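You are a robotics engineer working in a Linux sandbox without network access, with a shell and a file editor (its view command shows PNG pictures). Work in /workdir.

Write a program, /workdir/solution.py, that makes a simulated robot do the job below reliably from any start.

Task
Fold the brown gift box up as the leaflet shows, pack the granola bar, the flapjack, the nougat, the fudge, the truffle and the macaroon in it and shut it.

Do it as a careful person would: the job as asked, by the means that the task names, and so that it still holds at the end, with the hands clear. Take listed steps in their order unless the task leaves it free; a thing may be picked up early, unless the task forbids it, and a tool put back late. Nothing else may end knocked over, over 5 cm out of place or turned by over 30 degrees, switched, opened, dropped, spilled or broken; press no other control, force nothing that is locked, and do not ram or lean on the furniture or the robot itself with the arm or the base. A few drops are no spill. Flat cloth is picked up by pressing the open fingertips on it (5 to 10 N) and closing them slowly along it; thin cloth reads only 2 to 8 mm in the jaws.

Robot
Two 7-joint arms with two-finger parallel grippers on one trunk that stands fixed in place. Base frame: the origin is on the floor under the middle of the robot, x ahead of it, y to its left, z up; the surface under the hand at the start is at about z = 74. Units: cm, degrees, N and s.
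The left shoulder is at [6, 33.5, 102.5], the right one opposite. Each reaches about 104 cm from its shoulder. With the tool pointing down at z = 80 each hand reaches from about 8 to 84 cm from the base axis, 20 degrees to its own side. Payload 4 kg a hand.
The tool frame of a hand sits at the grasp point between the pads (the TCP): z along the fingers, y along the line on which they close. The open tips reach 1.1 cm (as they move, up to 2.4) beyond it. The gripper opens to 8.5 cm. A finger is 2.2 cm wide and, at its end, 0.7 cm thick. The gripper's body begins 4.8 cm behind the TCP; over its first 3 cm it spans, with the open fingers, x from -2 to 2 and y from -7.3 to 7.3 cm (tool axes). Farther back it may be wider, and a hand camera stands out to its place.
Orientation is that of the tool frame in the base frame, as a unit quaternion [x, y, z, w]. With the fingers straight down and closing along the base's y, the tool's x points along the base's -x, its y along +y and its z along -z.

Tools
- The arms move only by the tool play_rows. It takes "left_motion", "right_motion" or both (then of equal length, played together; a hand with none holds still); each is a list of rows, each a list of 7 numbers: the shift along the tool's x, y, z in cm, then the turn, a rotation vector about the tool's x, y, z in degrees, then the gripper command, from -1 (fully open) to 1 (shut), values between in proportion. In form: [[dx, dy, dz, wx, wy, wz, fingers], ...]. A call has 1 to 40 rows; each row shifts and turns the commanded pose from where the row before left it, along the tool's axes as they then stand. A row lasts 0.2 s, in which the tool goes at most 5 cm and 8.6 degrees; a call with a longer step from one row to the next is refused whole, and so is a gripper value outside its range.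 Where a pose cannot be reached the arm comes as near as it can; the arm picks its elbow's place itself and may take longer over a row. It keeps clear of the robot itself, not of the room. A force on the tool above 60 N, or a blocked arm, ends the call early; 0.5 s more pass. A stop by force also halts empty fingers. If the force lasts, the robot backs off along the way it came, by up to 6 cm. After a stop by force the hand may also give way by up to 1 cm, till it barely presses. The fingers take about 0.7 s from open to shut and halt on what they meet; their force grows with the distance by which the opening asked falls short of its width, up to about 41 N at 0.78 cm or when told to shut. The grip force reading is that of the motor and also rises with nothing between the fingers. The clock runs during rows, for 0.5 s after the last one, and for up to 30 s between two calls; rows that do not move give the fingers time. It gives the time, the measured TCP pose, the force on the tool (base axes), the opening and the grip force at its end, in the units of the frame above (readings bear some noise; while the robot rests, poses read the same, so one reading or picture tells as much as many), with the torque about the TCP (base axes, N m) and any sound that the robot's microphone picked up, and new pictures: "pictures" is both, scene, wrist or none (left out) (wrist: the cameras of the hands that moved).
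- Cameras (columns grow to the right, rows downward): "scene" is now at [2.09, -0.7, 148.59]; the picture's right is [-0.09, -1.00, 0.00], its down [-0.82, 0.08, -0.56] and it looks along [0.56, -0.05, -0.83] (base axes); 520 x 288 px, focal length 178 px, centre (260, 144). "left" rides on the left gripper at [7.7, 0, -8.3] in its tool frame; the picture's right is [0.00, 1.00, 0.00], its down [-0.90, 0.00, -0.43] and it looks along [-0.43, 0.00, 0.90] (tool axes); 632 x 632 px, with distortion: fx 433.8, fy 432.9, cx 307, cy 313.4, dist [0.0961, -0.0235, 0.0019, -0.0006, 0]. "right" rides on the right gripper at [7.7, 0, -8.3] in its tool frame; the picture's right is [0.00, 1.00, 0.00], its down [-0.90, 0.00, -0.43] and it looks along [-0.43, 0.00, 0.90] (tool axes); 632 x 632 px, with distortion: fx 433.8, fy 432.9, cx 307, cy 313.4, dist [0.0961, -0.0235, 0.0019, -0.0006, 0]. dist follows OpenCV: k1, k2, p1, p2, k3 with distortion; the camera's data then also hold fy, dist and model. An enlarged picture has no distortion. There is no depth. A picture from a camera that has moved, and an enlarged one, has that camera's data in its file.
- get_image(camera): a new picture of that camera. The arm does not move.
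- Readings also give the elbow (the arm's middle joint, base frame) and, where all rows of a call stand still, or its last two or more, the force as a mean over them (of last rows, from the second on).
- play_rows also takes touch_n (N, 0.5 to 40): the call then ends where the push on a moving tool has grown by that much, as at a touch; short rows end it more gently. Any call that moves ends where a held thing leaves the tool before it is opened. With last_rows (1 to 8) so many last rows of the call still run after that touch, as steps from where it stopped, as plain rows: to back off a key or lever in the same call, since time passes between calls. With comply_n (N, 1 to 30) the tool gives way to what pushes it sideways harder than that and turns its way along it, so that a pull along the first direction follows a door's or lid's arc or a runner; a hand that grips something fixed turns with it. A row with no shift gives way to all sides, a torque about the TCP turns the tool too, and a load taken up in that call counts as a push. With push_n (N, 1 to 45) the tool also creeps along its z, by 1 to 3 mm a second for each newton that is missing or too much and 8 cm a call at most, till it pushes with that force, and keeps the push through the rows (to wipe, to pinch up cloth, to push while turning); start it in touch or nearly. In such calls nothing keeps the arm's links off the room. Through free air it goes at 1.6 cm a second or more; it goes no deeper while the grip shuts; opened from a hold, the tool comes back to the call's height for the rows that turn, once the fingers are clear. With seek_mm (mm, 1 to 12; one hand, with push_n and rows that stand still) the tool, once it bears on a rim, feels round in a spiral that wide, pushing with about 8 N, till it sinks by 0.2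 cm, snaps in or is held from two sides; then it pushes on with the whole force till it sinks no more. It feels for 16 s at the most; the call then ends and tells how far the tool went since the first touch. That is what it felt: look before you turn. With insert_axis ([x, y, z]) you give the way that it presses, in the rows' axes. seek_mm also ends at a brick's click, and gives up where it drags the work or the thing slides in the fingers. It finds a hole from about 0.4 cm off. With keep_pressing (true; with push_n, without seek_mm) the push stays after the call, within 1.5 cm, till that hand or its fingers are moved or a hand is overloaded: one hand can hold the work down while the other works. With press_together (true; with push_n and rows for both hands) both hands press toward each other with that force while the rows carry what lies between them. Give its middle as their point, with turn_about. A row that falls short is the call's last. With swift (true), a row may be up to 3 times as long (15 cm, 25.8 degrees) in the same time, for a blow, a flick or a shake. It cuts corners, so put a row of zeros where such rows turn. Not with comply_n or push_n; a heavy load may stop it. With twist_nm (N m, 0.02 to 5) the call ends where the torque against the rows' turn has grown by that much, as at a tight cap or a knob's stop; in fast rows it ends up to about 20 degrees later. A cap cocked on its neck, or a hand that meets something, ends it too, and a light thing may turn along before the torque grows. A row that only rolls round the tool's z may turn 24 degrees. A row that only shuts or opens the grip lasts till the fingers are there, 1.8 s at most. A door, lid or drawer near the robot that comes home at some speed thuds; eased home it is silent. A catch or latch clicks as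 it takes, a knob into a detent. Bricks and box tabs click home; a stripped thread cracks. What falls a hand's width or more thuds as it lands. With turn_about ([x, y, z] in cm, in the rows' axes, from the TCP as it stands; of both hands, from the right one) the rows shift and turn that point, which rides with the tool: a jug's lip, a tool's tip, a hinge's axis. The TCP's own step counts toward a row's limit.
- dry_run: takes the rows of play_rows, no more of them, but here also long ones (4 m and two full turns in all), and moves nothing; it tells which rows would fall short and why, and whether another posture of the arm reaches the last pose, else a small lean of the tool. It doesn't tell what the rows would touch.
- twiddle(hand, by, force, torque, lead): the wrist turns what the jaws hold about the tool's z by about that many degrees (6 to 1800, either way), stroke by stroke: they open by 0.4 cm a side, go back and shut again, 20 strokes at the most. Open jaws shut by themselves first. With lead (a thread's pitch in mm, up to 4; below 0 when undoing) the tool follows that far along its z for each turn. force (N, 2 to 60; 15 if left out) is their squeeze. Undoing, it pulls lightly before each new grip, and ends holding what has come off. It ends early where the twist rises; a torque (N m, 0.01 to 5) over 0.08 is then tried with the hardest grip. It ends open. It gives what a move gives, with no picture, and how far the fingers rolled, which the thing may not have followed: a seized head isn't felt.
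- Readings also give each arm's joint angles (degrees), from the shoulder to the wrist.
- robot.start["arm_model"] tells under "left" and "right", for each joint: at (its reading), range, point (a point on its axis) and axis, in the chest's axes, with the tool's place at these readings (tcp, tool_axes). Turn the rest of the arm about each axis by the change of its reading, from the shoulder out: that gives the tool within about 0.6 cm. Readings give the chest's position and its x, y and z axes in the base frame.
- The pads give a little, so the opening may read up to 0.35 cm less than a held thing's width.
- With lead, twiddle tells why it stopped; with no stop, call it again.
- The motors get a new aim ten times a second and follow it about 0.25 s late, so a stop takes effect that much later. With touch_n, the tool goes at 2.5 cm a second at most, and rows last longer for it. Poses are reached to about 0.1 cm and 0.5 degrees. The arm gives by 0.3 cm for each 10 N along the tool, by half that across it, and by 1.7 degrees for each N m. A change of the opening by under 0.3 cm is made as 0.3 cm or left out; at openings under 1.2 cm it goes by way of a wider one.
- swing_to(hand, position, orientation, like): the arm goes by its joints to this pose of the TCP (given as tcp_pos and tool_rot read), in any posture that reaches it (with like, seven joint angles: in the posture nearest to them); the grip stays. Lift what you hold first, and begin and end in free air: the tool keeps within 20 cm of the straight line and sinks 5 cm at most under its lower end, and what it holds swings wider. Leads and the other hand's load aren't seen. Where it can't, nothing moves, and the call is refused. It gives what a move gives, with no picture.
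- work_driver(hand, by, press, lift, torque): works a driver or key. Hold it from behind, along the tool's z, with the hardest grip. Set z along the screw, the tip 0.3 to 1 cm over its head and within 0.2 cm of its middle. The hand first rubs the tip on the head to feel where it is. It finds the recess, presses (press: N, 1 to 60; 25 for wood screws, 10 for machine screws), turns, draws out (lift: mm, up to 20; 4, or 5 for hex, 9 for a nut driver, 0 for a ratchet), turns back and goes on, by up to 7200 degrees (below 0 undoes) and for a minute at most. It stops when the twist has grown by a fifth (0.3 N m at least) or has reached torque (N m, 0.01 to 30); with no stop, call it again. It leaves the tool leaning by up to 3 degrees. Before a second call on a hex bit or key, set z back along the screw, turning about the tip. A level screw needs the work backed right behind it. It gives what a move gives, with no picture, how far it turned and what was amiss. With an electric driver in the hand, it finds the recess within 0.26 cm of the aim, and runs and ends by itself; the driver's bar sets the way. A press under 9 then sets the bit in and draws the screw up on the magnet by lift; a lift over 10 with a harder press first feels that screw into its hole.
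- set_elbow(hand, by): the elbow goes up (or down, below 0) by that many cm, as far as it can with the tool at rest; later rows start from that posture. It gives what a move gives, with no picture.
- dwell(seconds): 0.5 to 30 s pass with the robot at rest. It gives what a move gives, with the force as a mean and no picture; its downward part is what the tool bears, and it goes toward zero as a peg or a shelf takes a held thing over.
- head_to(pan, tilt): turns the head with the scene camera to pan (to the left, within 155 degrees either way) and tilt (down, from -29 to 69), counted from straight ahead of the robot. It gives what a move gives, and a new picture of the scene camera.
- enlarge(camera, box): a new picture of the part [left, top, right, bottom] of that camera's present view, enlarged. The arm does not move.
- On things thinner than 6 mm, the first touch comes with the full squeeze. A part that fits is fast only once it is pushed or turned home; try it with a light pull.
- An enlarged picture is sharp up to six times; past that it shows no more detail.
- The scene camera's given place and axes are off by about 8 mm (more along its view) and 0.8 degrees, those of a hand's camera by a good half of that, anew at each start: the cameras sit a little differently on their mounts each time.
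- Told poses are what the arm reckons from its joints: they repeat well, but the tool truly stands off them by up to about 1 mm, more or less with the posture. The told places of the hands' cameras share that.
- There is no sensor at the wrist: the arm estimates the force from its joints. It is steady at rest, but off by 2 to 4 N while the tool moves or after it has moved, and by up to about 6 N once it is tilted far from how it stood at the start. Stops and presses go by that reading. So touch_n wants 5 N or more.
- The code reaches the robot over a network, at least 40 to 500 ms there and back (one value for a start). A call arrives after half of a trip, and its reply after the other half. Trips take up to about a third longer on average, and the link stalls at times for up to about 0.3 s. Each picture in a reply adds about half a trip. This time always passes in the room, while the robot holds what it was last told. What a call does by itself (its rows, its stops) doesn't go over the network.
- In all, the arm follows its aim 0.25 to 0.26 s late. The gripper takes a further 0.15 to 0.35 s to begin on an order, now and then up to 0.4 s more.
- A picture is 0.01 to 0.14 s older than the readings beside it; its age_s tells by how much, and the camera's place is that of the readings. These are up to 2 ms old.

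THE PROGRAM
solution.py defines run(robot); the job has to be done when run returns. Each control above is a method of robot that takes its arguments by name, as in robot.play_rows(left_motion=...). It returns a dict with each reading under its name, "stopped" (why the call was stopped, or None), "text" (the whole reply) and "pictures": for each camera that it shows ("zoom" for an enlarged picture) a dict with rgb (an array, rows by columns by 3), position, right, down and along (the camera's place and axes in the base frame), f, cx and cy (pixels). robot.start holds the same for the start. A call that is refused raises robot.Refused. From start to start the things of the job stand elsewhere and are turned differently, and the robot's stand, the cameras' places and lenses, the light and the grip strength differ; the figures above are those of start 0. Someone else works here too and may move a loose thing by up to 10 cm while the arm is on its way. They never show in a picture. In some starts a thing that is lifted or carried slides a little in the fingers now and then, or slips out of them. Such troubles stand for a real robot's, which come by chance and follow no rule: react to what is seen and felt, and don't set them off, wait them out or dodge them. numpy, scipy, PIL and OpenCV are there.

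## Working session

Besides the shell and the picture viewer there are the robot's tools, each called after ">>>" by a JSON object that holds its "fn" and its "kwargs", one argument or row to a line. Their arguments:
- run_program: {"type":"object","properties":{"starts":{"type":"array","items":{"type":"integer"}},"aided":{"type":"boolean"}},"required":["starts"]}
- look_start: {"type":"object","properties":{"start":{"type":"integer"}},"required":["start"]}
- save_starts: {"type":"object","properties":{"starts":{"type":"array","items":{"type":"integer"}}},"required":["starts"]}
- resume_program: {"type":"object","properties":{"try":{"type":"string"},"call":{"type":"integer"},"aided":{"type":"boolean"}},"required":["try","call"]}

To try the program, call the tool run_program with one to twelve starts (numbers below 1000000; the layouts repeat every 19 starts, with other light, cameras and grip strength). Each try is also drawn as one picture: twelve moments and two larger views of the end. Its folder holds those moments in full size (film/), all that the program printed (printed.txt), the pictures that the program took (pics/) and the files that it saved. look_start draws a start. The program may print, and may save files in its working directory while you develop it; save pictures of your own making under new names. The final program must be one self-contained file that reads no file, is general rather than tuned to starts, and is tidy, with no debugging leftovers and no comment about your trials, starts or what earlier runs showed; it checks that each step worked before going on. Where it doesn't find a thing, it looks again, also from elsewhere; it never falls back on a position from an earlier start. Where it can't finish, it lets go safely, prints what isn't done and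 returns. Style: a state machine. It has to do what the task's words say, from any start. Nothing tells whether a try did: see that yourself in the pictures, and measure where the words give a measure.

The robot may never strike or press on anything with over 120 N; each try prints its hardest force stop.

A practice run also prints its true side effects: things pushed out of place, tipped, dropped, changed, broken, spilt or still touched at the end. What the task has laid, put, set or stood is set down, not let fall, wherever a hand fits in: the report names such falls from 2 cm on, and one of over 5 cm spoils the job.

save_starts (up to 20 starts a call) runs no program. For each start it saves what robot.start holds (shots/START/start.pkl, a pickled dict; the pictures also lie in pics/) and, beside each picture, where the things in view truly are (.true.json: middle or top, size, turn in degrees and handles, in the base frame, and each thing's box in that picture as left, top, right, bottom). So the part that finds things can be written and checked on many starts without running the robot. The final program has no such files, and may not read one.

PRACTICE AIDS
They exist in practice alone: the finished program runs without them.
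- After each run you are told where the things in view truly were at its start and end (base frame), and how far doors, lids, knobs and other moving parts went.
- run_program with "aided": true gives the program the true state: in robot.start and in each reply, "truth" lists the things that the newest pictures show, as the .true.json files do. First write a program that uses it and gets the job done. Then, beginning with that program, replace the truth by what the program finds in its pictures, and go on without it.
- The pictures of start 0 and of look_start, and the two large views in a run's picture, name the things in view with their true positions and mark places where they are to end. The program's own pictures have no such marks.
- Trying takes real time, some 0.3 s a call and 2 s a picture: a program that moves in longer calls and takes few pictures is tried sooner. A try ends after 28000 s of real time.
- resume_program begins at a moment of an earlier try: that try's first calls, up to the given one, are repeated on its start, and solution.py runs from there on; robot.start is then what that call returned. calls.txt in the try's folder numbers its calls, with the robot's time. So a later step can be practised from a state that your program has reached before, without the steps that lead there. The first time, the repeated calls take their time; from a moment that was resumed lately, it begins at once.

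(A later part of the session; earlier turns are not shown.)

>>> {"fn": "run_program", "kwargs": {
  "starts": [9,10,14,12],
  "aided": true
}}

```text
start 9: the program ran to its end; ended at 677 s after 290 calls; force stops 0; side effects: none; picture: runs/036_start9/film.png
truly, at the start (base frame, cm): brown gift box middle [39.9, -2.8, 74.1], turned 2.0 degrees; granola bar middle [65.5, 21.9, 74.8], turned 134.0 degrees; brown gift box inside top [39.9, -2.6, 74.3], turned 2.0 degrees; flapjack middle [58.9, 7.9, 74.9], turned 7.0 degrees; nougat middle [57.1, -19.9, 75.0], turned 150.0 degrees; fudge middle [67.4, -6.0, 75.0], turned 7.0 degrees; truffle middle [64.5, -23.3, 75.1], turned 149.0 degrees; macaroon middle [60.0, -6.2, 75.1], turned 59.0 degrees; brown gift box back wall middle [39.6, 7.8, 74.1], turned to -0.0 degrees (shut 90.0, open 0.0); brown gift box lid middle [39.3, 17.8, 74.1], turned to 0.0 degrees (shut 90.0, open 0.0); brown gift box right lid wing middle [49.3, 18.4, 74.1], turned to 0.0 degrees (shut 90.0, open 0.0); brown gift box right back ear middle [50.6, 8.0, 74.1], turned to 0.0 degrees (shut 90.0, open 0.0); brown gift box inner wall middle [40.3, -18.8, 74.1], turned to 0.0 degrees (shut 90.0, open 0.0); brown gift box wall top middle [40.3, -16.1, 74.1], turned to -0.0 degrees (shut 90.0, open 0.0); brown gift box lid flap middle [39.0, 27.4, 74.1], turned to 0.0 degrees (shut 90.0, open 0.0); brown gift box left lid wing middle [29.2, 17.9, 74.1], turned to 0.0 degrees (shut 90.0, open 0.0)
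truly, at the end (base frame, cm): brown gift box middle [38.1, 18.0, 74.2], turned 0.0 degrees; granola bar middle [65.5, 21.9, 74.8], turned 134.0 degrees; brown gift box inside top [38.1, 18.2, 74.3], turned 0.0 degrees; flapjack middle [58.9, 7.9, 74.9], turned 7.0 degrees; nougat middle [57.1, -19.9, 75.0], turned 150.0 degrees; fudge middle [67.4, -6.0, 75.0], turned 7.0 degrees; truffle middle [64.5, -23.3, 75.1], turned 149.0 degrees; macaroon middle [60.0, -6.2, 75.1], turned 59.0 degrees; brown gift box right lid wing middle [48.1, 38.9, 74.2], turned to 0.0 degrees (shut 90.0, open 0.0); brown gift box right back ear middle [44.2, 25.9, 76.7], turned to 87.4 degrees (shut 90.0, open 0.0); brown gift box lid middle [38.1, 38.6, 74.1], turned to -0.0 degrees (shut 90.0, open 0.0); brown gift box back wall middle [38.1, 28.6, 74.1], turned to -0.0 degrees (shut 90.0, open 0.0); brown gift box lid flap middle [38.1, 48.2, 74.2], turned to 0.0 degrees (shut 90.0, open 0.0); brown gift box left back ear middle [32.1, 25.9, 76.6], turned to 88.3 degrees (shut 90.0, open 0.0); brown gift box right side middle [46.9, 18.0, 76.6], turned to 86.9 degrees (shut 90.0, open 0.0); brown gift box left lid wing middle [28.1, 38.9, 74.2], turned to 0.0 degrees (shut 90.0, open 0.0)
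truly, parts that move: brown gift box back wall turns from 90 (shut) to 0 (open) degrees: -0 at the start, -0 to 0.1 on the way, -0 at the end; brown gift box lid turns from 90 (shut) to 0 (open) degrees: 0 at the start, 0 to 0 on the way, -0 at the end; brown gift box right lid wing turns from 90 (shut) to 0 (open) degrees: 0 at the start, 0 to 0 on the way, 0 at the end; brown gift box right back ear turns from 90 (shut) to 0 (open) degrees: 0 at the start, -28.5 to 150.1 on the way, 87.4 at the end; brown gift box inner wall turns from 90 (shut) to 0 (open) degrees: 0 at the start, 0 to 110.3 on the way, 62.6 at the end; brown gift box wall top turns from 90 (shut) to 0 (open) degrees: -0 at the start, -0 to 71.4 on the way, 38.7 at the end; brown gift box lid flap turns from 90 (shut) to 0 (open) degrees: 0 at the start, 0 to 0 on the way, 0 at the end; brown gift box left lid wing turns from 90 (shut) to 0 (open) degrees: 0 at the start, 0 to 0 on the way, 0 at the end

start 10: the program ran to its end; ended at 609 s after 303 calls; force stops 0; side effects: none; picture: runs/036_start10/film.png
truly, at the start (base frame, cm): brown gift box middle [41.8, -7.4, 74.1], turned 2.0 degrees; granola bar middle [67.0, 10.9, 74.8], turned 177.0 degrees; brown gift box inside top [41.8, -7.2, 74.3], turned 2.0 degrees; flapjack middle [60.2, 11.6, 74.9], turned 103.0 degrees; nougat middle [54.3, -31.0, 75.0], turned -69.0 degrees; fudge middle [67.8, -18.8, 75.0], turned -131.0 degrees; truffle middle [60.0, -15.5, 75.1], turned -11.0 degrees; macaroon middle [65.5, -0.5, 75.1], turned -177.0 degrees; brown gift box right front ear middle [53.2, -17.9, 74.1], turned to -0.0 degrees (shut 90.0, open 0.0); brown gift box inner wall middle [42.3, -23.4, 74.1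], turned to 0.0 degrees (shut 90.0, open 0.0); brown gift box wall top middle [42.2, -20.7, 74.1], turned to -0.0 degrees (shut 90.0, open 0.0); brown gift box front wall middle [42.1, -18.0, 74.1], turned to -0.0 degrees (shut 90.0, open 0.0); brown gift box right lid wing middle [51.3, 13.8, 74.1], turned to 0.0 degrees (shut 90.0, open 0.0); brown gift box right back ear middle [52.6, 3.4, 74.1], turned to 0.0 degrees (shut 90.0, open 0.0); brown gift box lid middle [41.3, 13.2, 74.1], turned to 0.0 degrees (shut 90.0, open 0.0); brown gift box back wall middle [41.6, 3.2, 74.1], turned to -0.0 degrees (shut 90.0, open 0.0)
truly, at the end (base frame, cm): brown gift box middle [43.2, 7.6, 74.2], turned -2.0 degrees; granola bar middle [67.0, 10.9, 74.8], turned 177.0 degrees; brown gift box inside top [43.2, 7.8, 74.3], turned -2.0 degrees; flapjack middle [60.3, 11.6, 74.9], turned 103.0 degrees; nougat middle [54.3, -31.0, 75.0], turned -69.0 degrees; fudge middle [67.8, -18.8, 75.0], turned -131.0 degrees; truffle middle [60.0, -15.5, 75.1], turned -11.0 degrees; macaroon middle [65.5, -0.5, 75.1], turned -177.0 degrees; brown gift box lid flap middle [44.4, 37.8, 74.2], turned to 0.0 degrees (shut 90.0, open 0.0); brown gift box lid middle [44.0, 28.2, 74.2], turned to -0.0 degrees (shut 90.0, open 0.0); brown gift box right lid wing middle [54.1, 28.1, 74.2], turned to 0.0 degrees (shut 90.0, open 0.0); brown gift box left lid wing middle [34.0, 29.0, 74.2], turned to 0.0 degrees (shut 90.0, open 0.0); brown gift box back wall middle [43.6, 18.2, 74.2], turned to 0.0 degrees (shut 90.0, open 0.0); brown gift box right back ear middle [49.6, 15.4, 76.7], turned to 86.1 degrees (shut 90.0, open 0.0); brown gift box left back ear middle [37.6, 15.7, 76.6], turned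 to 88.7 degrees (shut 90.0, open 0.0); brown gift box wall top middle [42.7, -4.3, 77.5], turned to 44.8 degrees (shut 90.0, open 0.0)
truly, parts that move: brown gift box right front ear turns from 90 (shut) to 0 (open) degrees: -0 at the start, -27.8 to 149.9 on the way, 87 at the end; brown gift box inner wall turns from 90 (shut) to 0 (open) degrees: 0 at the start, 0 to 106.7 on the way, 60.8 at the end; brown gift box wall top turns from 90 (shut) to 0 (open) degrees: -0 at the start, -0 to 82.4 on the way, 44.8 at the end; brown gift box front wall turns from 90 (shut) to 0 (open) degrees: -0 at the start, -0 to 92.6 on the way, 22.8 at the end; brown gift box right lid wing turns from 90 (shut) to 0 (open) degrees: 0 at the start, 0 to 0 on the way, 0 at the end; brown gift box right back ear turns from 90 (shut) to 0 (open) degrees: 0 at the start, -27.8 to 149.1 on the way, 86.1 at the end; brown gift box lid turns from 90 (shut) to 0 (open) degrees: 0 at the start, -0.4 to 0 on the way, -0 at the end; brown gift box back wall turns from 90 (shut) to 0 (open) degrees: -0 at the start, -0 to 0.5 on the way, 0 at the end

start 14: the program ran to its end; ended at 537 s after 252 calls; force stops 0; side effects: none; picture: runs/036_start14/film.png
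truly, at the start (base frame, cm): brown gift box middle [46.7, -3.3, 74.1], turned -174.0 degrees; granola bar middle [60.5, 17.6, 74.8], turned -135.0 degrees; brown gift box inside top [46.7, -3.5, 74.3], turned -174.0 degrees; flapjack middle [69.1, 14.8, 74.9], turned -3.0 degrees; nougat middle [66.0, -16.9, 75.0], turned 130.0 degrees; fudge middle [68.4, 6.7, 75.0], turned 86.0 degrees; truffle middle [68.7, -2.4, 75.1], turned 14.0 degrees; macaroon middle [74.2, -31.6, 75.1], turned 136.0 degrees; brown gift box right lid wing middle [38.7, -25.1, 74.1], turned to 0.0 degrees (shut 90.0, open 0.0); brown gift box right back ear middle [36.7, -14.8, 74.1], turned to 0.0 degrees (shut 90.0, open 0.0); brown gift box inner wall middle [45.2, 12.6, 74.1], turned to 0.0 degrees (shut 90.0, open 0.0); brown gift box lid middle [48.7, -23.8, 74.1], turned to 0.0 degrees (shut 90.0, open 0.0); brown gift box back wall middle [47.7, -13.8, 74.1], turned to -0.0 degrees (shut 90.0, open 0.0); brown gift box wall top middle [45.4, 10.0, 74.1], turned to -0.0 degrees (shut 90.0, open 0.0); brown gift box front wall middle [45.7, 7.2, 74.1], turned to -0.0 degrees (shut 90.0, open 0.0); brown gift box right front ear middle [34.7, 6.3, 74.1], turned to -0.0 degrees (shut 90.0, open 0.0)
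truly, at the end (base frame, cm): brown gift box middle [42.4, -1.9, 74.2], turned -178.0 degrees; granola bar middle [60.5, 17.6, 74.8], turned -135.0 degrees; brown gift box inside top [42.5, -2.1, 74.3], turned -178.0 degrees; flapjack middle [69.1, 14.8, 74.9], turned -3.0 degrees; nougat middle [66.0, -16.9, 75.0], turned 130.0 degrees; fudge middle [68.4, 6.7, 75.0], turned 86.0 degrees; truffle middle [68.7, -2.4, 75.1], turned 14.0 degrees; macaroon middle [74.2, -31.6, 75.1], turned 136.0 degrees; brown gift box lid flap middle [43.3, -32.1, 74.1], turned to 0.0 degrees (shut 90.0, open 0.0); brown gift box lid middle [43.0, -22.5, 74.2], turned to -0.0 degrees (shut 90.0, open 0.0); brown gift box left lid wing middle [53.1, -22.6, 74.2], turned to 0.0 degrees (shut 90.0, open 0.0); brown gift box right lid wing middle [33.0, -23.1, 74.2], turned to 0.0 degrees (shut 90.0, open 0.0); brown gift box left back ear middle [48.8, -9.8, 76.7], turned to 86.0 degrees (shut 90.0, open 0.0); brown gift box back wall middle [42.7, -12.5, 74.2], turned to 0.0 degrees (shut 90.0, open 0.0); brown gift box right back ear middle [36.6, -10.0, 76.7], turned to 88.9 degrees (shut 90.0, open 0.0); brown gift box wall top middle [42.1, 10.1, 77.5], turned to 36.0 degrees (shut 90.0, open 0.0)
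truly, parts that move: brown gift box right lid wing turns from 90 (shut) to 0 (open) degrees: 0 at the start, 0 to 0 on the way, 0 at the end; brown gift box right back ear turns from 90 (shut) to 0 (open) degrees: 0 at the start, -28.7 to 152.8 on the way, 88.9 at the end; brown gift box inner wall turns from 90 (shut) to 0 (open) degrees: 0 at the start, 0 to 114 on the way, 64.9 at the end; brown gift box lid turns from 90 (shut) to 0 (open) degrees: 0 at the start, 0 to 0 on the way, -0 at the end; brown gift box back wall turns from 90 (shut) to 0 (open) degrees: -0 at the start, -0 to -0 on the way, 0 at the end; brown gift box wall top turns from 90 (shut) to 0 (open) degrees: -0 at the start, -0 to 67.1 on the way, 36 at the end; brown gift box front wall turns from 90 (shut) to 0 (open) degrees: -0 at the start, -0 to 92.5 on the way, 23.2 at the end; brown gift box right front ear turns from 90 (shut) to 0 (open) degrees: -0 at the start, -28.7 to 150.5 on the way, 87.9 at the end

start 12: the program ran to its end; ended at 535 s after 269 calls; force stops 1, the hardest at 60 N; side effects: none; picture: runs/036_start12/film.png
truly, at the start (base frame, cm): brown gift box middle [43.2, -8.3, 74.1], turned 155.0 degrees; granola bar middle [52.0, 19.6, 74.8], turned 159.0 degrees; brown gift box inside top [43.1, -8.5, 74.3], turned 155.0 degrees; flapjack middle [58.9, 12.0, 74.9], turned 46.0 degrees; nougat middle [69.4, -4.4, 75.0], turned -54.0 degrees; fudge middle [66.1, 12.3, 75.0], turned -3.0 degrees; truffle middle [67.5, -23.9, 75.1], turned -93.0 degrees; macaroon middle [63.3, -8.6, 75.1], turned 178.0 degrees; brown gift box inner wall middle [50.0, 6.2, 74.1], turned to 0.0 degrees (shut 90.0, open 0.0); brown gift box right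 front ear middle [37.8, 6.1, 74.1], turned to -0.0 degrees (shut 90.0, open 0.0); brown gift box wall top middle [48.9, 3.7, 74.1], turned to -0.0 degrees (shut 90.0, open 0.0); brown gift box front wall middle [47.7, 1.3, 74.1], turned to -0.0 degrees (shut 90.0, open 0.0); brown gift box left back ear middle [48.7, -22.5, 74.1], turned to 0.0 degrees (shut 90.0, open 0.0); brown gift box left lid wing middle [43.3, -31.5, 74.1], turned to 0.0 degrees (shut 90.0, open 0.0); brown gift box back wall middle [38.7, -17.9, 74.1], turned to -0.0 degrees (shut 90.0, open 0.0); brown gift box lid middle [34.4, -26.9, 74.1], turned to -0.0 degrees (shut 90.0, open 0.0)
truly, at the end (base frame, cm): brown gift box middle [42.4, 0.1, 74.2], turned -179.0 degrees; granola bar middle [52.0, 21.7, 74.8], turned 162.0 degrees; brown gift box inside top [42.4, -0.1, 74.3], turned -179.0 degrees; flapjack middle [59.6, 12.7, 74.9], turned 37.0 degrees; nougat middle [69.4, -4.4, 75.0], turned -54.0 degrees; fudge middle [66.1, 12.3, 75.0], turned -3.0 degrees; truffle middle [67.5, -23.9, 75.1], turned -93.0 degrees; macaroon middle [63.3, -8.6, 75.1], turned 178.0 degrees; brown gift box lid flap middle [42.8, -30.1, 74.2], turned to 0.0 degrees (shut 90.0, open 0.0); brown gift box lid middle [42.7, -20.5, 74.2], turned to -0.0 degrees (shut 90.0, open 0.0); brown gift box left lid wing middle [52.7, -20.7, 74.2], turned to 0.0 degrees (shut 90.0, open 0.0); brown gift box right lid wing middle [32.6, -21.0, 74.2], turned to 0.0 degrees (shut 90.0, open 0.0); brown gift box left back ear middle [48.6, -7.8, 76.7], turned to 87.1 degrees (shut 90.0, open 0.0); brown gift box back wall middle [42.5, -10.5, 74.2], turned to 0.0 degrees (shut 90.0, open 0.0); brown gift box right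 back ear middle [36.4, -7.9, 76.6], turned to 87.5 degrees (shut 90.0, open 0.0); brown gift box wall top middle [42.2, 12.1, 77.4], turned to 50.4 degrees (shut 90.0, open 0.0)
truly, parts that move: brown gift box inner wall turns from 90 (shut) to 0 (open) degrees: 0 at the start, 0 to 85.2 on the way, 49.1 at the end; brown gift box right front ear turns from 90 (shut) to 0 (open) degrees: -0 at the start, -38.2 to 154.5 on the way, 90.3 at the end; brown gift box wall top turns from 90 (shut) to 0 (open) degrees: -0 at the start, -0 to 92.1 on the way, 50.4 at the end; brown gift box front wall turns from 90 (shut) to 0 (open) degrees: -0 at the start, -0 to 92.6 on the way, 21.5 at the end; brown gift box left back ear turns from 90 (shut) to 0 (open) degrees: 0 at the start, -27.9 to 150.3 on the way, 87.1 at the end; brown gift box left lid wing turns from 90 (shut) to 0 (open) degrees: 0 at the start, 0 to 0 on the way, 0 at the end; brown gift box back wall turns from 90 (shut) to 0 (open) degrees: -0 at the start, -0 to 0.4 on the way, 0 at the end; brown gift box lid turns from 90 (shut) to 0 (open) degrees: -0 at the start, -0.2 to -0 on the way, -0 at the end
```

```bash
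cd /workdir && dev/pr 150
```

```text
== /workdir/runs/036_start10
   see 8 [39.9 -7.8  0.9] err [-1.89 -0.42 -0.66]  | things 7
#8 t=20 room for cameras
   see 17 [42.7 -4.2  0.5] err [-1.82 -0.45 -0.66]  | things 7
#17 t=36 cameras
   see 41 [44.4 -3.7  1.1] err [-0.12 -0.   -0.15]  | things 6
#41 t=76 far side
   see 58 [44.3 -3.8  0.3] err [-0.12 -0.02 -0.08] fs=87 ffe=0/-12 | things 6
#58 t=114 near side
   see 75 [44.6 -3.9  0.9] err [-0.14 -0.   -0.16] ffe=0/-12 ns=87 nfe=0/-26 | things 7
#75 t=153 room for back ears
   see 83 [42.8  1.9 -0.4] err [-0.15 -0.01 -0.16] ffe=0/-12 | things 7
#83 t=168 room for back ears
   see 91 [42.6  8.1 -0.3] err [-0.14 -0.02 -0.14] fbe=0/-12 nbe=0/-26 | things 7
#91 t=184 room for back ears
   see 99 [44.5  2.5  0.5] err [-0.16 -0.02 -0.15] ffe=0/-12 nfe=0/-26 | things 7
#99 t=198 room for back ears
   see 107 [42.8  8.4 -0.7] err [-0.15 -0.01 -0.11] fbe=0/-12 nbe=0/-26 | things 7
#107 t=212 room for back ears
   see 116 [44.5  2.6  0.3] err [-0.17 -0.01 -0.2 ] ffe=0/-12 nfe=0/-26 | things 7
#116 t=227 back ears
   see 138 [44.6  2.7  0.2] err [-0.11 -0.04 -0.1 ] fs=82 ffe=0/-12 fbe=87 nfe=0/-26 nbe=94 | things 7
#138 t=268 room for front ears
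   see 146 [42.8  8.5 -0.5] err [-0.12  0.01 -0.1 ] nbe=94/89 | things 7
#146 t=284 room for front ears
   see 154 [44.4  2.6  0.6] err [-0.12 -0.03 -0.11] ffe=0/-12 nfe=0/-26 | things 7
#154 t=298 room for front ears
   see 163 [42.7  8.5 -0.5] err [-0.12 -0.01 -0.1 ] nbe=94/89 | things 7
#163 t=314 room for front ears
   see 171 [44.5  2.5  0.6] err [-0.13 -0.03 -0.1 ] ffe=0/-12 nfe=0/-26 | things 7
#171 t=328 room for front ears
   see 179 [42.8  8.4 -0.7] err [-0.13 -0.01 -0.17] nbe=94/89 | things 8
#179 t=342 front ears
   see 201 [42.8  8.4 -0.8] err [-0.13 -0.03 -0.14] ffe=93 nfe=86 nbe=94/89 | things 6
#201 t=384 front crease
   see 217 [42.9  8.4 -1.1] err [-0.11 -0.02 -0.08] fw=22 nbe=94/89 | things 6
#217 t=416 front wall
   see 234 [42.9  8.1 -1.2] err [-0.14  0.01 -0.14] fw=50 wt=78/45 iw=101 fs=88 nbe=94/89 | things 6
#234 t=454 front wall
   see 251 [42.9  7.8 -1.5] err [-0.12 -0.   -0.09] wt=78/45 nbe=94/89 | things 6
#251 t=492 front wall
   see 268 [43.   7.7 -1.9] err [-0.13  0.01 -0.14] fw=37 wt=78/45 nbe=94/89 | things 6
#268 t=531 front wall
   see 286 [43.   7.7 -2.2] err [-0.15  0.01 -0.16] wt=78/45 nbe=94/89 | things 6
#286 t=570 front wall
   see 303 [43.   7.6 -2.5] err [-0.11  0.   -0.11] wt=78/45 nbe=94/89 | things 6
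  PRINT Not done: front wall, tabs, back crease, back wall, lid laid back, far wing, near wing, flap, lid up, lid shut
END 303 608 fbe=86 nbe=89 wt=45
== /workdir/runs/036_start12
   see 8 [ 43.1  -6.8 -25.5] err [-0.12  1.45 -0.17]  | things 8
#8 t=19 room for cameras
   see 17 [ 46.4  -5.  -18. ] err [ 0.45  1.4  -0.16]  | things 9
#17 t=34 room for cameras
   see 25 [ 45.9  -3.8 -13.4] err [ 0.47  1.34 -0.12]  | things 8
#25 t=49 room for cameras
   see 33 [ 45.6  -2.9 -10.3] err [ 0.49  1.34 -0.18]  | things 8
#33 t=62 room for cameras
   see 41 [45.2 -0.4 -3.7] err [ 0.49  1.34 -0.21]  | things 7
#41 t=76 room for cameras
   see 49 [44.7  1.3 -1.2] err [ 0.49  1.34 -0.19]  | things 7
#49 t=91 cameras
   see 73 [44.2 -0.1 -1.5] err [-0.06  0.01 -0.48]  | things 5
#73 t=129 far side
   see 91 [43.3 -0.   0.3] err [-0.06  0.03 -0.5 ] fs=87 fbe=0/-12 | things 5
#91 t=168 near side
   see 108 [43.6  0.1 -0.3] err [-0.12  0.02 -0.33] fbe=0/-12 ns=87 nbe=0/-17 | things 5
#108 t=204 back ears
   see 131 [43.6  0.  -0.2] err [-0.11 -0.01 -0.37] fs=82 fbe=88/88 nbe=88/88 | things 5
#131 t=249 front ears
   see 153 [43.7  0.1  0. ] err [-0.11  0.04 -0.38] ffe=94 nfe=90 | things 5
#153 t=292 front crease
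   see 169 [43.8  0.1  0.4] err [-0.12 -0.   -0.32] fw=24 | things 5
#169 t=322 front wall
   TEXT 180 stopped in row 27 (left hand): the force on the tool passed its limit at 60 N (the readings are from after the stop); the commanded pose i
  PRINT front wall: stopped in row 27 (left hand): the force on the tool passed its limit at 60 N (the readings are from after the stop); the commande
   see 184 [44.  -0.7  0.1] err [-0.07 -0.   -0.47] fw=46 wt=78 iw=101/23 fs=87 | things 5
#184 t=349 front wall
   see 201 [44.1 -0.4  0.4] err [-0.11  0.01 -0.4 ] fw=50 wt=78/50 | things 6
#201 t=388 front wall
   see 218 [44.1  0.   0.7] err [-0.11 -0.   -0.37] wt=78/50 | things 5
#218 t=426 front wall
   see 236 [44.2  0.1  1.2] err [-0.06 -0.01 -0.49] fw=35 wt=78/50 | things 5
#236 t=466 room for front wall
   see 244 [42.   3.4  1.3] err [-0.08  0.01 -0.42] fw=33/40 wt=78/50 iw=101/49 | things 6
#244 t=481 room for front wall
   see 252 [42.2  0.1  0. ] err [-0.09  0.02 -0.39] wt=78/50 | things 6
#252 t=496 front wall
   see 269 [42.3  0.1  0.4] err [-0.1   0.03 -0.46] wt=78/50 | things 6
  PRINT Not done: front wall, tabs, back crease, back wall, lid laid back, far wing, near wing, flap, lid up, lid shut
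END 269 534 fbe=87 nbe=88 wt=50
== /workdir/runs/036_start14
   see 8 [46.  -3.   5.8] err [-0.73  0.25  0.36]  | things 6
#8 t=20 room for cameras
   see 16 [42.2  5.   0.4] err [-0.74  0.12  0.27]  | things 6
#16 t=35 cameras
   see 39 [42.9  4.9 -0.2] err [-0.07  0.03 -0.31]  | things 6
#39 t=75 far side
   see 56 [42.8  5.1  0.7] err [-0.06  0.02 -0.31] fs=88 ffe=0/-13 | things 6
#56 t=114 room for near side
   see 64 [43.7  5.8 -0. ] err [-0.06  0.02 -0.25] ffe=0/-13 | things 6
#64 t=129 near side
   see 81 [43.9  5.9 -0.6] err [-0.13  0.01 -0.14] ffe=0/-13 ns=86 nfe=0/-13 | things 6
#81 t=167 back ears
   see 104 [44.   5.9 -0.5] err [-0.09  0.01 -0.21] fs=82 ffe=0/-13 fbe=87 nfe=0/-13 nbe=90 | things 6
#104 t=212 front ears
   see 126 [44.1  5.9 -0.3] err [-0.11  0.01 -0.19] ffe=93/86 nfe=87 | things 6
#126 t=257 front crease
   see 142 [44.2  6.  -0.1] err [-0.09  0.04 -0.24] fw=23/22 ffe=93/86 | things 6
#142 t=289 front wall
   see 159 [44.4  6.2 -0.1] err [-0.13 -0.02 -0.08] fw=45/52 wt=78/36 iw=101/65 fs=87 ffe=93/86 | things 6
#159 t=328 front wall
   see 176 [44.5  6.3  0.3] err [-0.07 -0.01 -0.2 ] fw=29/42 wt=78/36 iw=101/65 ffe=93/86 | things 6
#176 t=368 room for front wall
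   see 184 [41.9  6.   0.8] err [-0.1   0.02 -0.2 ] fw=30/42 wt=78/36 iw=101/65 ffe=93/86 | things 7
#184 t=384 room for front wall
   see 192 [42.2  1.9  0. ] err [-0.09  0.03 -0.22] wt=78/36 iw=101/65 | things 7
#192 t=399 room for front wall
   see 200 [42.2 -2.   0.2] err [-0.14  0.03 -0.12] wt=78/36 | things 7
#200 t=414 front wall
   see 217 [42.2 -2.   0.6] err [-0.09  0.02 -0.29] fw=30 wt=78/36 | things 7
#217 t=454 front wall
   see 235 [42.3 -2.   0.9] err [-0.1   0.01 -0.3 ] wt=78/36 | things 7
#235 t=496 front wall
   see 252 [42.3 -1.9  1.3] err [-0.14  0.02 -0.22] fw=29 wt=78/36 | things 7
  PRINT Not done: front wall, tabs, back crease, back wall, lid laid back, far wing, near wing, flap, lid up, lid shut
END 252 536 fbe=86 nbe=89 wt=36
== /workdir/runs/036_start9
   see 8 [41.5 -2.9  2.1] err [ 1.67 -0.18  0.48]  | things 6
#8 t=20 cameras
   see 32 [39.9 -2.8  1.6] err [ 0.   -0.01  0.04]  | things 6
#32 t=68 far side
   see 50 [39.2 -2.9  0. ] err [0.01 0.01 0.  ] fs=88 ffe=0/-13 | things 6
#50 t=112 near side
   see 67 [39.4 -2.9  0.6] err [-0.05  0.01 -0.08] ffe=0/-13 ns=88 nfe=0/-22 | things 6
#67 t=155 back ears
   see 89 [39.4 -2.9  0.5] err [-0.05  0.01 -0.08] fs=83 ffe=0/-13 fbe=88 nfe=0/-22 nbe=88 | things 7
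#89 t=206 room for front ears
   see 98 [38.   2.7 -0.2] err [-0.04 -0.01 -0.06] ffe=0/-13 | things 7
#98 t=226 room for front ears
   see 106 [41.  -3.1  0.8] err [-0.03  0.03 -0.08] ffe=0/-13 nfe=0/-22 | things 7
#106 t=243 room for front ears
   see 115 [38.3  2.5 -0.6] err [-0.03  0.01 -0.04] ffe=0/-13 | things 7
#115 t=263 room for front ears
   see 123 [41.  -3.1  0.9] err [-0.03  0.02 -0.1 ] ffe=0/-13 nfe=0/-22 | things 7
#123 t=281 room for front ears
   see 131 [38.3  2.4 -0.8] err [-0.04  0.01 -0.01] ffe=0/-13 | things 7
#131 t=298 front ears
   see 154 [38.3  2.4 -0.9] err [-0.01 -0.   -0.01] ffe=87/88 nfe=90 | things 6
#154 t=348 front crease
   see 170 [38.3  2.3 -1.1] err [-0.08 -0.   -0.15] fw=25/23 | things 6
#170 t=384 front wall
   see 187 [38.3  2.1 -1.1] err [-0.05  0.02 -0.08] fw=49/52 wt=78/39 iw=101/63 fs=88 | things 6
#187 t=426 front wall
   see 204 [38.3  2.  -1.3] err [-0.05  0.02 -0.13] fw=37/42 wt=78/39 iw=101/63 | things 7
#204 t=470 room for front wall
   see 212 [37.9  6.  -0.4] err [-0.05  0.01 -0.07] wt=78/39 iw=101/62 | things 7
#212 t=487 room for front wall
   see 220 [38.  10.1 -0.2] err [-0.01  0.01 -0.02]  | things 6
#220 t=505 front wall
   see 237 [37.9 10.  -0.4] err [-0.06  0.01 -0.11]  | things 7
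#237 t=549 room for front wall
   see 245 [38.1 14.   0.1] err [-0.02  0.02 -0.04]  | things 7
#245 t=566 room for front wall
   see 253 [38.1 18.1 -0.1] err [-0.04  0.   -0.11]  | things 6
#253 t=582 front wall
   see 272 [38.  18.  -0.1] err [-0.07  0.   -0.14]  | things 6
#272 t=628 front wall
   see 290 [38.  18.  -0.1] err [-0.05  0.01 -0.1 ]  | things 6
  PRINT Not done: front wall, tabs, back crease, back wall, lid laid back, far wing, near wing, flap, lid up, lid shut
END 290 674 fbe=87 fs=87 nbe=88
```

```bash
cd /workdir && for s in 9:170:187 14:142:159 12:169:184 10:217:234; do IFS=: read a b c <<< "$s"; echo == $a; awk -v b=$b -v c=$c '$1>=b+4 && $1<=c' runs/036_start$a/moves.txt | cut -c1-260; done; grep -n "def \|roll" dev/t1.py | head -40; ls dev; grep -ln "6.8" dev/e*.py
```

```text
== 9
174 393 roll_front/hold l [-0.   3.5  1.6] lag [-0.04 -0.04 -0.04] F [-0.  1. -2.] 0.0 16 E -25 fbe=88 ffe=88 fs=82 fw=23 nbe=88 nfe=90 ns=83 
175 395 roll_front/hold l [0.  3.4 0.6] lag [ 0.   -0.03  1.54] F [-3.  8. 36.] 0.0 16 E -25 fbe=88 ffe=88 fs=82 nbe=88 nfe=90 ns=83 
176 397 roll_front/approach/go l [0.  3.4 0.6] lag [ 0.02 -0.05  1.54] F [-3.  8. 37.] 0.0 16 r [  0.  -21.5   7.4] lag [0.04 0.03 0.03] F [-1. -0.  0.] 0.0 19 E -17 fbe=88 fs=82 fw=23 nbe=88 ns=83 
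178 399 roll_front/approach l [0.  3.5 0.6] lag [ 0.03 -0.07  1.54] F [-3.  7. 37.] 0.0 17 r [ -0.  -21.4   1.5] lag [-0.02  0.1   0.02] F [-1. -0. -0.] 0.0 19 E -15 fbe=88 fs=82 fw=23 nbe=88 ns=83 
179 402 roll_front l [0.  3.5 0.6] lag [ 0.02 -0.09  1.56] F [-3.  7. 36.] 0.0 16 r [-0.  -9.5  8.7] lag [-0.    0.1   0.12] F [-1. -2. -0.] 0.0 18 E -11 fbe=88 fw=84 iw=7 nbe=88 nfe=90 ns=83 wt=8 
180 406 roll_front l [0.  3.4 0.6] lag [ 0.03 -0.1   1.56] F [-3.  7. 36.] 0.0 16 r [ 0.  -5.   5.9] lag [ 0.01 -0.16  0.37] F [-2. -7.  7.] 0.0 18 E -8 fbe=88 ffe=107 fw=92 iw=14 nbe=88 nfe=109 wt=62 
181 415 roll_front l [0.1 3.4 0.7] lag [ 0.05 -0.13  1.56] F [-2.  5. 36.] 0.0 16 r [ 0.  -5.9  1.4] lag [0.02 0.57 0.25] F [-0.  6.  3.] 0.0 18 E -7 fbe=88 ffe=90 fw=89 iw=102 nbe=88 nfe=90 wt=71 
182 420 roll_front l [0.1 2.9 0.6] lag [ 0.09 -0.67  1.53] F [ 1. -3. 34.] 0.0 16 r [-0.  -6.8  2.2] lag [-0.03  1.19  0.19] F [-1. 19. -1.] 0.0 18 E -8 fbe=88 ffe=90 fw=90 iw=110 nbe=88 nfe=90 wt=69 
183 423 roll_front l [0.1 2.8 0.6] lag [ 0.09 -0.68  1.53] F [ 1. -3. 34.] 0.0 16 r [-0.  -4.1  8.1] lag [-0.04  0.07  0.1 ] F [-1.  0. -2.] 0.0 18 E -8 fbe=88 fs=87 fw=52 iw=63 nbe=88 ns=88 wt=39 
184 426 withdraw/go_home E -24 ffe=88 fw=52 iw=63 wt=39 
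== 14
146 296 roll_front/hold r [-0.   3.5  1.6] lag [-0.02  0.02 -0.03] F [ 1.  0. -1.] 0.0 16 E -16 fbe=86 ffe=86 fs=82 nbe=89 nfe=88 ns=82 
147 298 roll_front/hold r [-0.   3.5  0.7] lag [-0.    0.02  1.57] F [-5.  9. 31.] 0.0 15 E -16 fbe=86 ffe=86 fs=82 nbe=89 nfe=88 ns=82 
148 300 roll_front/approach/go l [ -0.2 -21.5   7.3] lag [-0.18  0.04  0.  ] F [ 1.  1. -0.] 0.0 17 r [0.  3.5 0.6] lag [ 0.02 -0.01  1.56] F [-4.  8. 31.] 0.0 16 E -16 fbe=86 fs=82 fw=22 nbe=89 ns=82 
150 302 roll_front/approach l [ -0.1 -21.5   1.5] lag [-0.14  0.01  0.03] F [0. 1. 1.] 0.0 17 r [-0.   3.5  0.6] lag [ 0.04 -0.03  1.56] F [-4.  8. 31.] 0.0 16 E -16 fbe=86 fs=82 fw=22 nbe=89 ns=82 
151 306 roll_front l [-0.2 -9.5  8.7] lag [-0.19  0.05  0.11] F [-1. -3.  2.] 0.0 17 r [-0.   3.5  0.6] lag [ 0.07 -0.06  1.54] F [-3.  7. 30.] 0.0 16 E -16 fbe=86 fw=83 iw=7 nbe=89 nfe=88 ns=82 wt=8 
152 309 roll_front l [-0.1 -5.   5.9] lag [-0.13 -0.21  0.4 ] F [-1. -8. 10.] 0.0 17 r [0.  3.5 0.6] lag [ 0.1  -0.08  1.55] F [-3.  7. 30.] 0.0 15 E -16 fbe=86 ffe=106 fw=92 iw=18 nbe=89 nfe=108 wt=57 
153 317 roll_front l [-0.1 -5.9  1.4] lag [-0.09  0.62  0.28] F [-1.  5.  6.] 0.0 17 r [0.1 3.4 0.6] lag [ 0.14 -0.11  1.56] F [-1.  6. 30.] 0.0 16 E -16 fbe=86 ffe=90 fw=90 iw=107 nbe=89 nfe=90 wt=67 
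154 322 roll_front l [-0.1 -6.8  2.2] lag [-0.13  1.18  0.16] F [-1. 15.  1.] 0.0 17 r [0.2 2.7 0.6] lag [ 0.22 -0.8   1.53] F [-1. -2. 22.] 0.0 15 E -16 fbe=86 ffe=90 fw=90 iw=114 nbe=89 nfe=90 wt=65 
155 325 roll_front l [-0.2 -4.1  8.1] lag [-0.17  0.07  0.1 ] F [-0.  0.  1.] 0.0 17 r [0.2 2.7 0.6] lag [ 0.22 -0.79  1.53] F [-2. -2. 23.] 0.0 15 E -16 fbe=86 fs=87 fw=52 iw=65 nbe=89 ns=87 wt=36 
156 328 withdraw/go_home E -24 ffe=86 fw=52 iw=65 wt=36 
== 12
173 328 roll_front/hold r [0.  3.5 1.6] lag [0.03 0.03 0.01] F [-1.  3. -0.] 0.0 22 E -20 fbe=88 ffe=87 fs=82 nbe=88 nfe=90 ns=82 
174 330 roll_front/hold r [0.1 3.5 0.7] lag [0.05 0.03 1.59] F [-9. 10. 32.] 0.0 21 E -20 fbe=88 ffe=87 fs=82 nbe=88 nfe=90 ns=82 
175 333 roll_front/approach/go l [ -0.1 -21.3   7.4] lag [-0.11  0.16  0.  ] F [-1. -0.  0.] 0.0 22 r [0.1 3.5 0.7] lag [0.07 0.01 1.59] F [-9. 10. 32.] 0.0 22 E -20 fbe=88 fs=82 fw=22 nbe=88 ns=82 
177 334 roll_front/approach l [ -0.2 -21.4   1.5] lag [-0.15  0.1  -0.02] F [-1. -1.  1.] 0.0 22 r [0.  3.5 0.7] lag [ 0.08 -0.01  1.59] F [-8. 10. 32.] 0.0 21 E -20 fbe=88 fs=82 fw=22 nbe=88 ns=82 
178 337 roll_front l [-0.2 -9.5  8.6] lag [-0.21  0.08  0.05] F [ 0. -2.  1.] 0.0 22 r [0.1 3.5 0.7] lag [ 0.12 -0.05  1.59] F [-8.  9. 32.] 0.0 22 E -20 fbe=88 ffe=88 fw=84 iw=7 nbe=88 nfe=90 wt=8 
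179 340 roll_front l [-0.1 -5.   5.9] lag [-0.09 -0.14  0.4 ] F [-2. -7. 10.] 0.0 22 r [0.1 3.5 0.7] lag [ 0.14 -0.06  1.59] F [-7.  9. 32.] 0.0 22 E -20 fbe=88 ffe=108 fw=93 iw=14 nbe=88 nfe=109 wt=62 
180 346 roll_front l [ 0.  -4.9  5. ] lag [0.01 1.57 3.91] F [-1. -0.  5.] 0.0 21 r [0.2 3.5 0.7] lag [ 0.26 -0.01  1.61] F [-4.  3.  1.] 0.0 22 E -20 fbe=88 ffe=98 fw=91 iw=42 nbe=88 nfe=98 wt=58 STOP
181 349 withdraw/go_home E -24 fbe=87 iw=23 nbe=88 
== 10
221 422 roll_front/hold l [-0.   3.5  1.5] lag [-0.04  0.01 -0.05] F [-2.  1.  0.] 0.0 21 E -24 fbe=86 ffe=87 fs=82 fw=22 nbe=89 nfe=89 ns=84 
222 424 roll_front/hold l [-0.   3.5  0.6] lag [-0.03  0.01  1.54] F [-7.  5. 37.] 0.0 20 E -24 fbe=86 ffe=87 fs=82 nbe=89 nfe=89 ns=84 
223 426 roll_front/approach/go l [-0.   3.5  0.6] lag [-0.02 -0.    1.54] F [-6.  5. 37.] 0.0 21 r [  0.1 -21.5   7.2] lag [ 0.06  0.03 -0.12] F [-1. -0.  1.] 0.0 23 E -12 fbe=86 fs=82 fw=22 nbe=89 ns=84 
225 428 roll_front/approach l [-0.1  3.5  0.6] lag [-0.01 -0.01  1.54] F [-6.  5. 38.] 0.0 21 r [  0.  -21.3   1.4] lag [ 0.03  0.17 -0.09] F [-0. -1.  0.] 0.0 24 E -10 fbe=86 fs=82 fw=22 nbe=89 ns=84 
226 431 roll_front l [-0.   3.5  0.6] lag [ 0.01 -0.02  1.54] F [-6.  4. 37.] 0.0 20 r [ 0.  -9.3  8.4] lag [ 0.02  0.21 -0.12] F [-0. -2.  1.] 0.0 23 E -7 fbe=86 ffe=89 fw=85 iw=6 nbe=89 nfe=89 wt=7 
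227 434 roll_front l [-0.   3.5  0.6] lag [ 0.02 -0.02  1.54] F [-5.  5. 37.] 0.0 20 r [ 0.  -4.9  5.9] lag [ 0.05 -0.08  0.36] F [-2. -9.  9.] 0.0 23 E -4 fbe=86 ffe=108 fw=93 iw=16 nbe=89 nfe=116 wt=61 
228 443 roll_front l [0.  3.5 0.6] lag [ 0.06 -0.02  1.54] F [-4.  4. 37.] 0.0 21 r [-0.  -5.5  1.3] lag [-0.05  1.02  0.21] F [1. 8. 4.] 0.0 23 E -3 fbe=86 ffe=90 fw=89 iw=83 nbe=89 nfe=90 wt=82 
229 448 roll_front l [0.1 3.  0.6] lag [ 0.09 -0.45  1.51] F [-2. -3. 34.] 0.0 21 r [-0.1 -6.3  2.3] lag [-0.1   1.65  0.33] F [-1. 17.  3.] 0.0 24 E -4 fbe=86 ffe=90 fw=89 iw=89 nbe=89 nfe=90 wt=79 
230 451 roll_front l [0.1 3.  0.6] lag [ 0.09 -0.45  1.51] F [-2. -3. 34.] 0.0 20 r [ 0.  -4.   7.9] lag [-0.    0.17 -0.11] F [ 0.  1. -0.] 0.0 24 E -5 fbe=86 fs=86 fw=52 iw=50 nbe=89 ns=90 wt=45 
231 454 withdraw/go_home E -24 fbe=86 nbe=89 wt=45 
2:    def __init__(s,robot):
7:    def see(s,cam):
9:    def zoom(s,c=(0,0,2),half=16):
16:    def rep(s,h,tag=''):
19:    def goto(s,h,pose,height=8,**k): return s.arms.move(h,s.arms.route(h,pose,74+height),**k)
20:    def own(s,h): return Y if h==s.K else -Y
21:    def hold(s,h,x,y,lean=45,depth=1.4,height=8):
25:    def park(s,h,y=22,z=14):
27:    def push_arc(s,at,length,a0,a1,bite=1.1):
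34:    def side(s,h,sg,y,T=146):
36:        def two(ra,za,rb,zb,dy=0):
51:    def sides(s,T):
56:    def ear(s,h,sg,T,lean=0):
63:    def ears(s,T=152):
69:    def jaw(s,e,r,z,gap=0.,lean=0,x=0.):
73:    def lift_chain(s,h,out,L,top,press=.5):
75:        def two(ra,za,rb,zb):
87:    def front_up(s):
94:    def roll(s):
96:        a.move(h,[s.jaw(-Y,r,z) for r,z in ((7.5,8.3),(6.3,7.5),(5.4,6.5),(4.8,5.5))],step=.6); s.rep(h,'roll')
98:            a.move(h,[s.jaw(-Y,r,z)],step=.3,rest=1); s.rep(h,'roll')
101:    def ratchet(s,h,hinge,out,L,cam,press=.72,up=.8):
103:        def two(ra,za,rb,zb,lean=0):
112:    def crease(s,h,hinge,out,L,cam,T,wait=6,lean=0):
118:    def lid_parts(s,W,T):
126:    def back_up(s):
aid.py
core.py
e1.py
e10.py
e11.py
e12.py
e13.py
e14.py
e15.py
e16.py
e17.py
e2.py
e3.py
e4.py
e5.py
e6.py
e7.py
e8.py
e9.py
kin.py
lib0.py
mk
mont
off.py
pr
spy.py
t1.py
util.py
dev/e11.py
dev/e12.py
dev/e13.py
```

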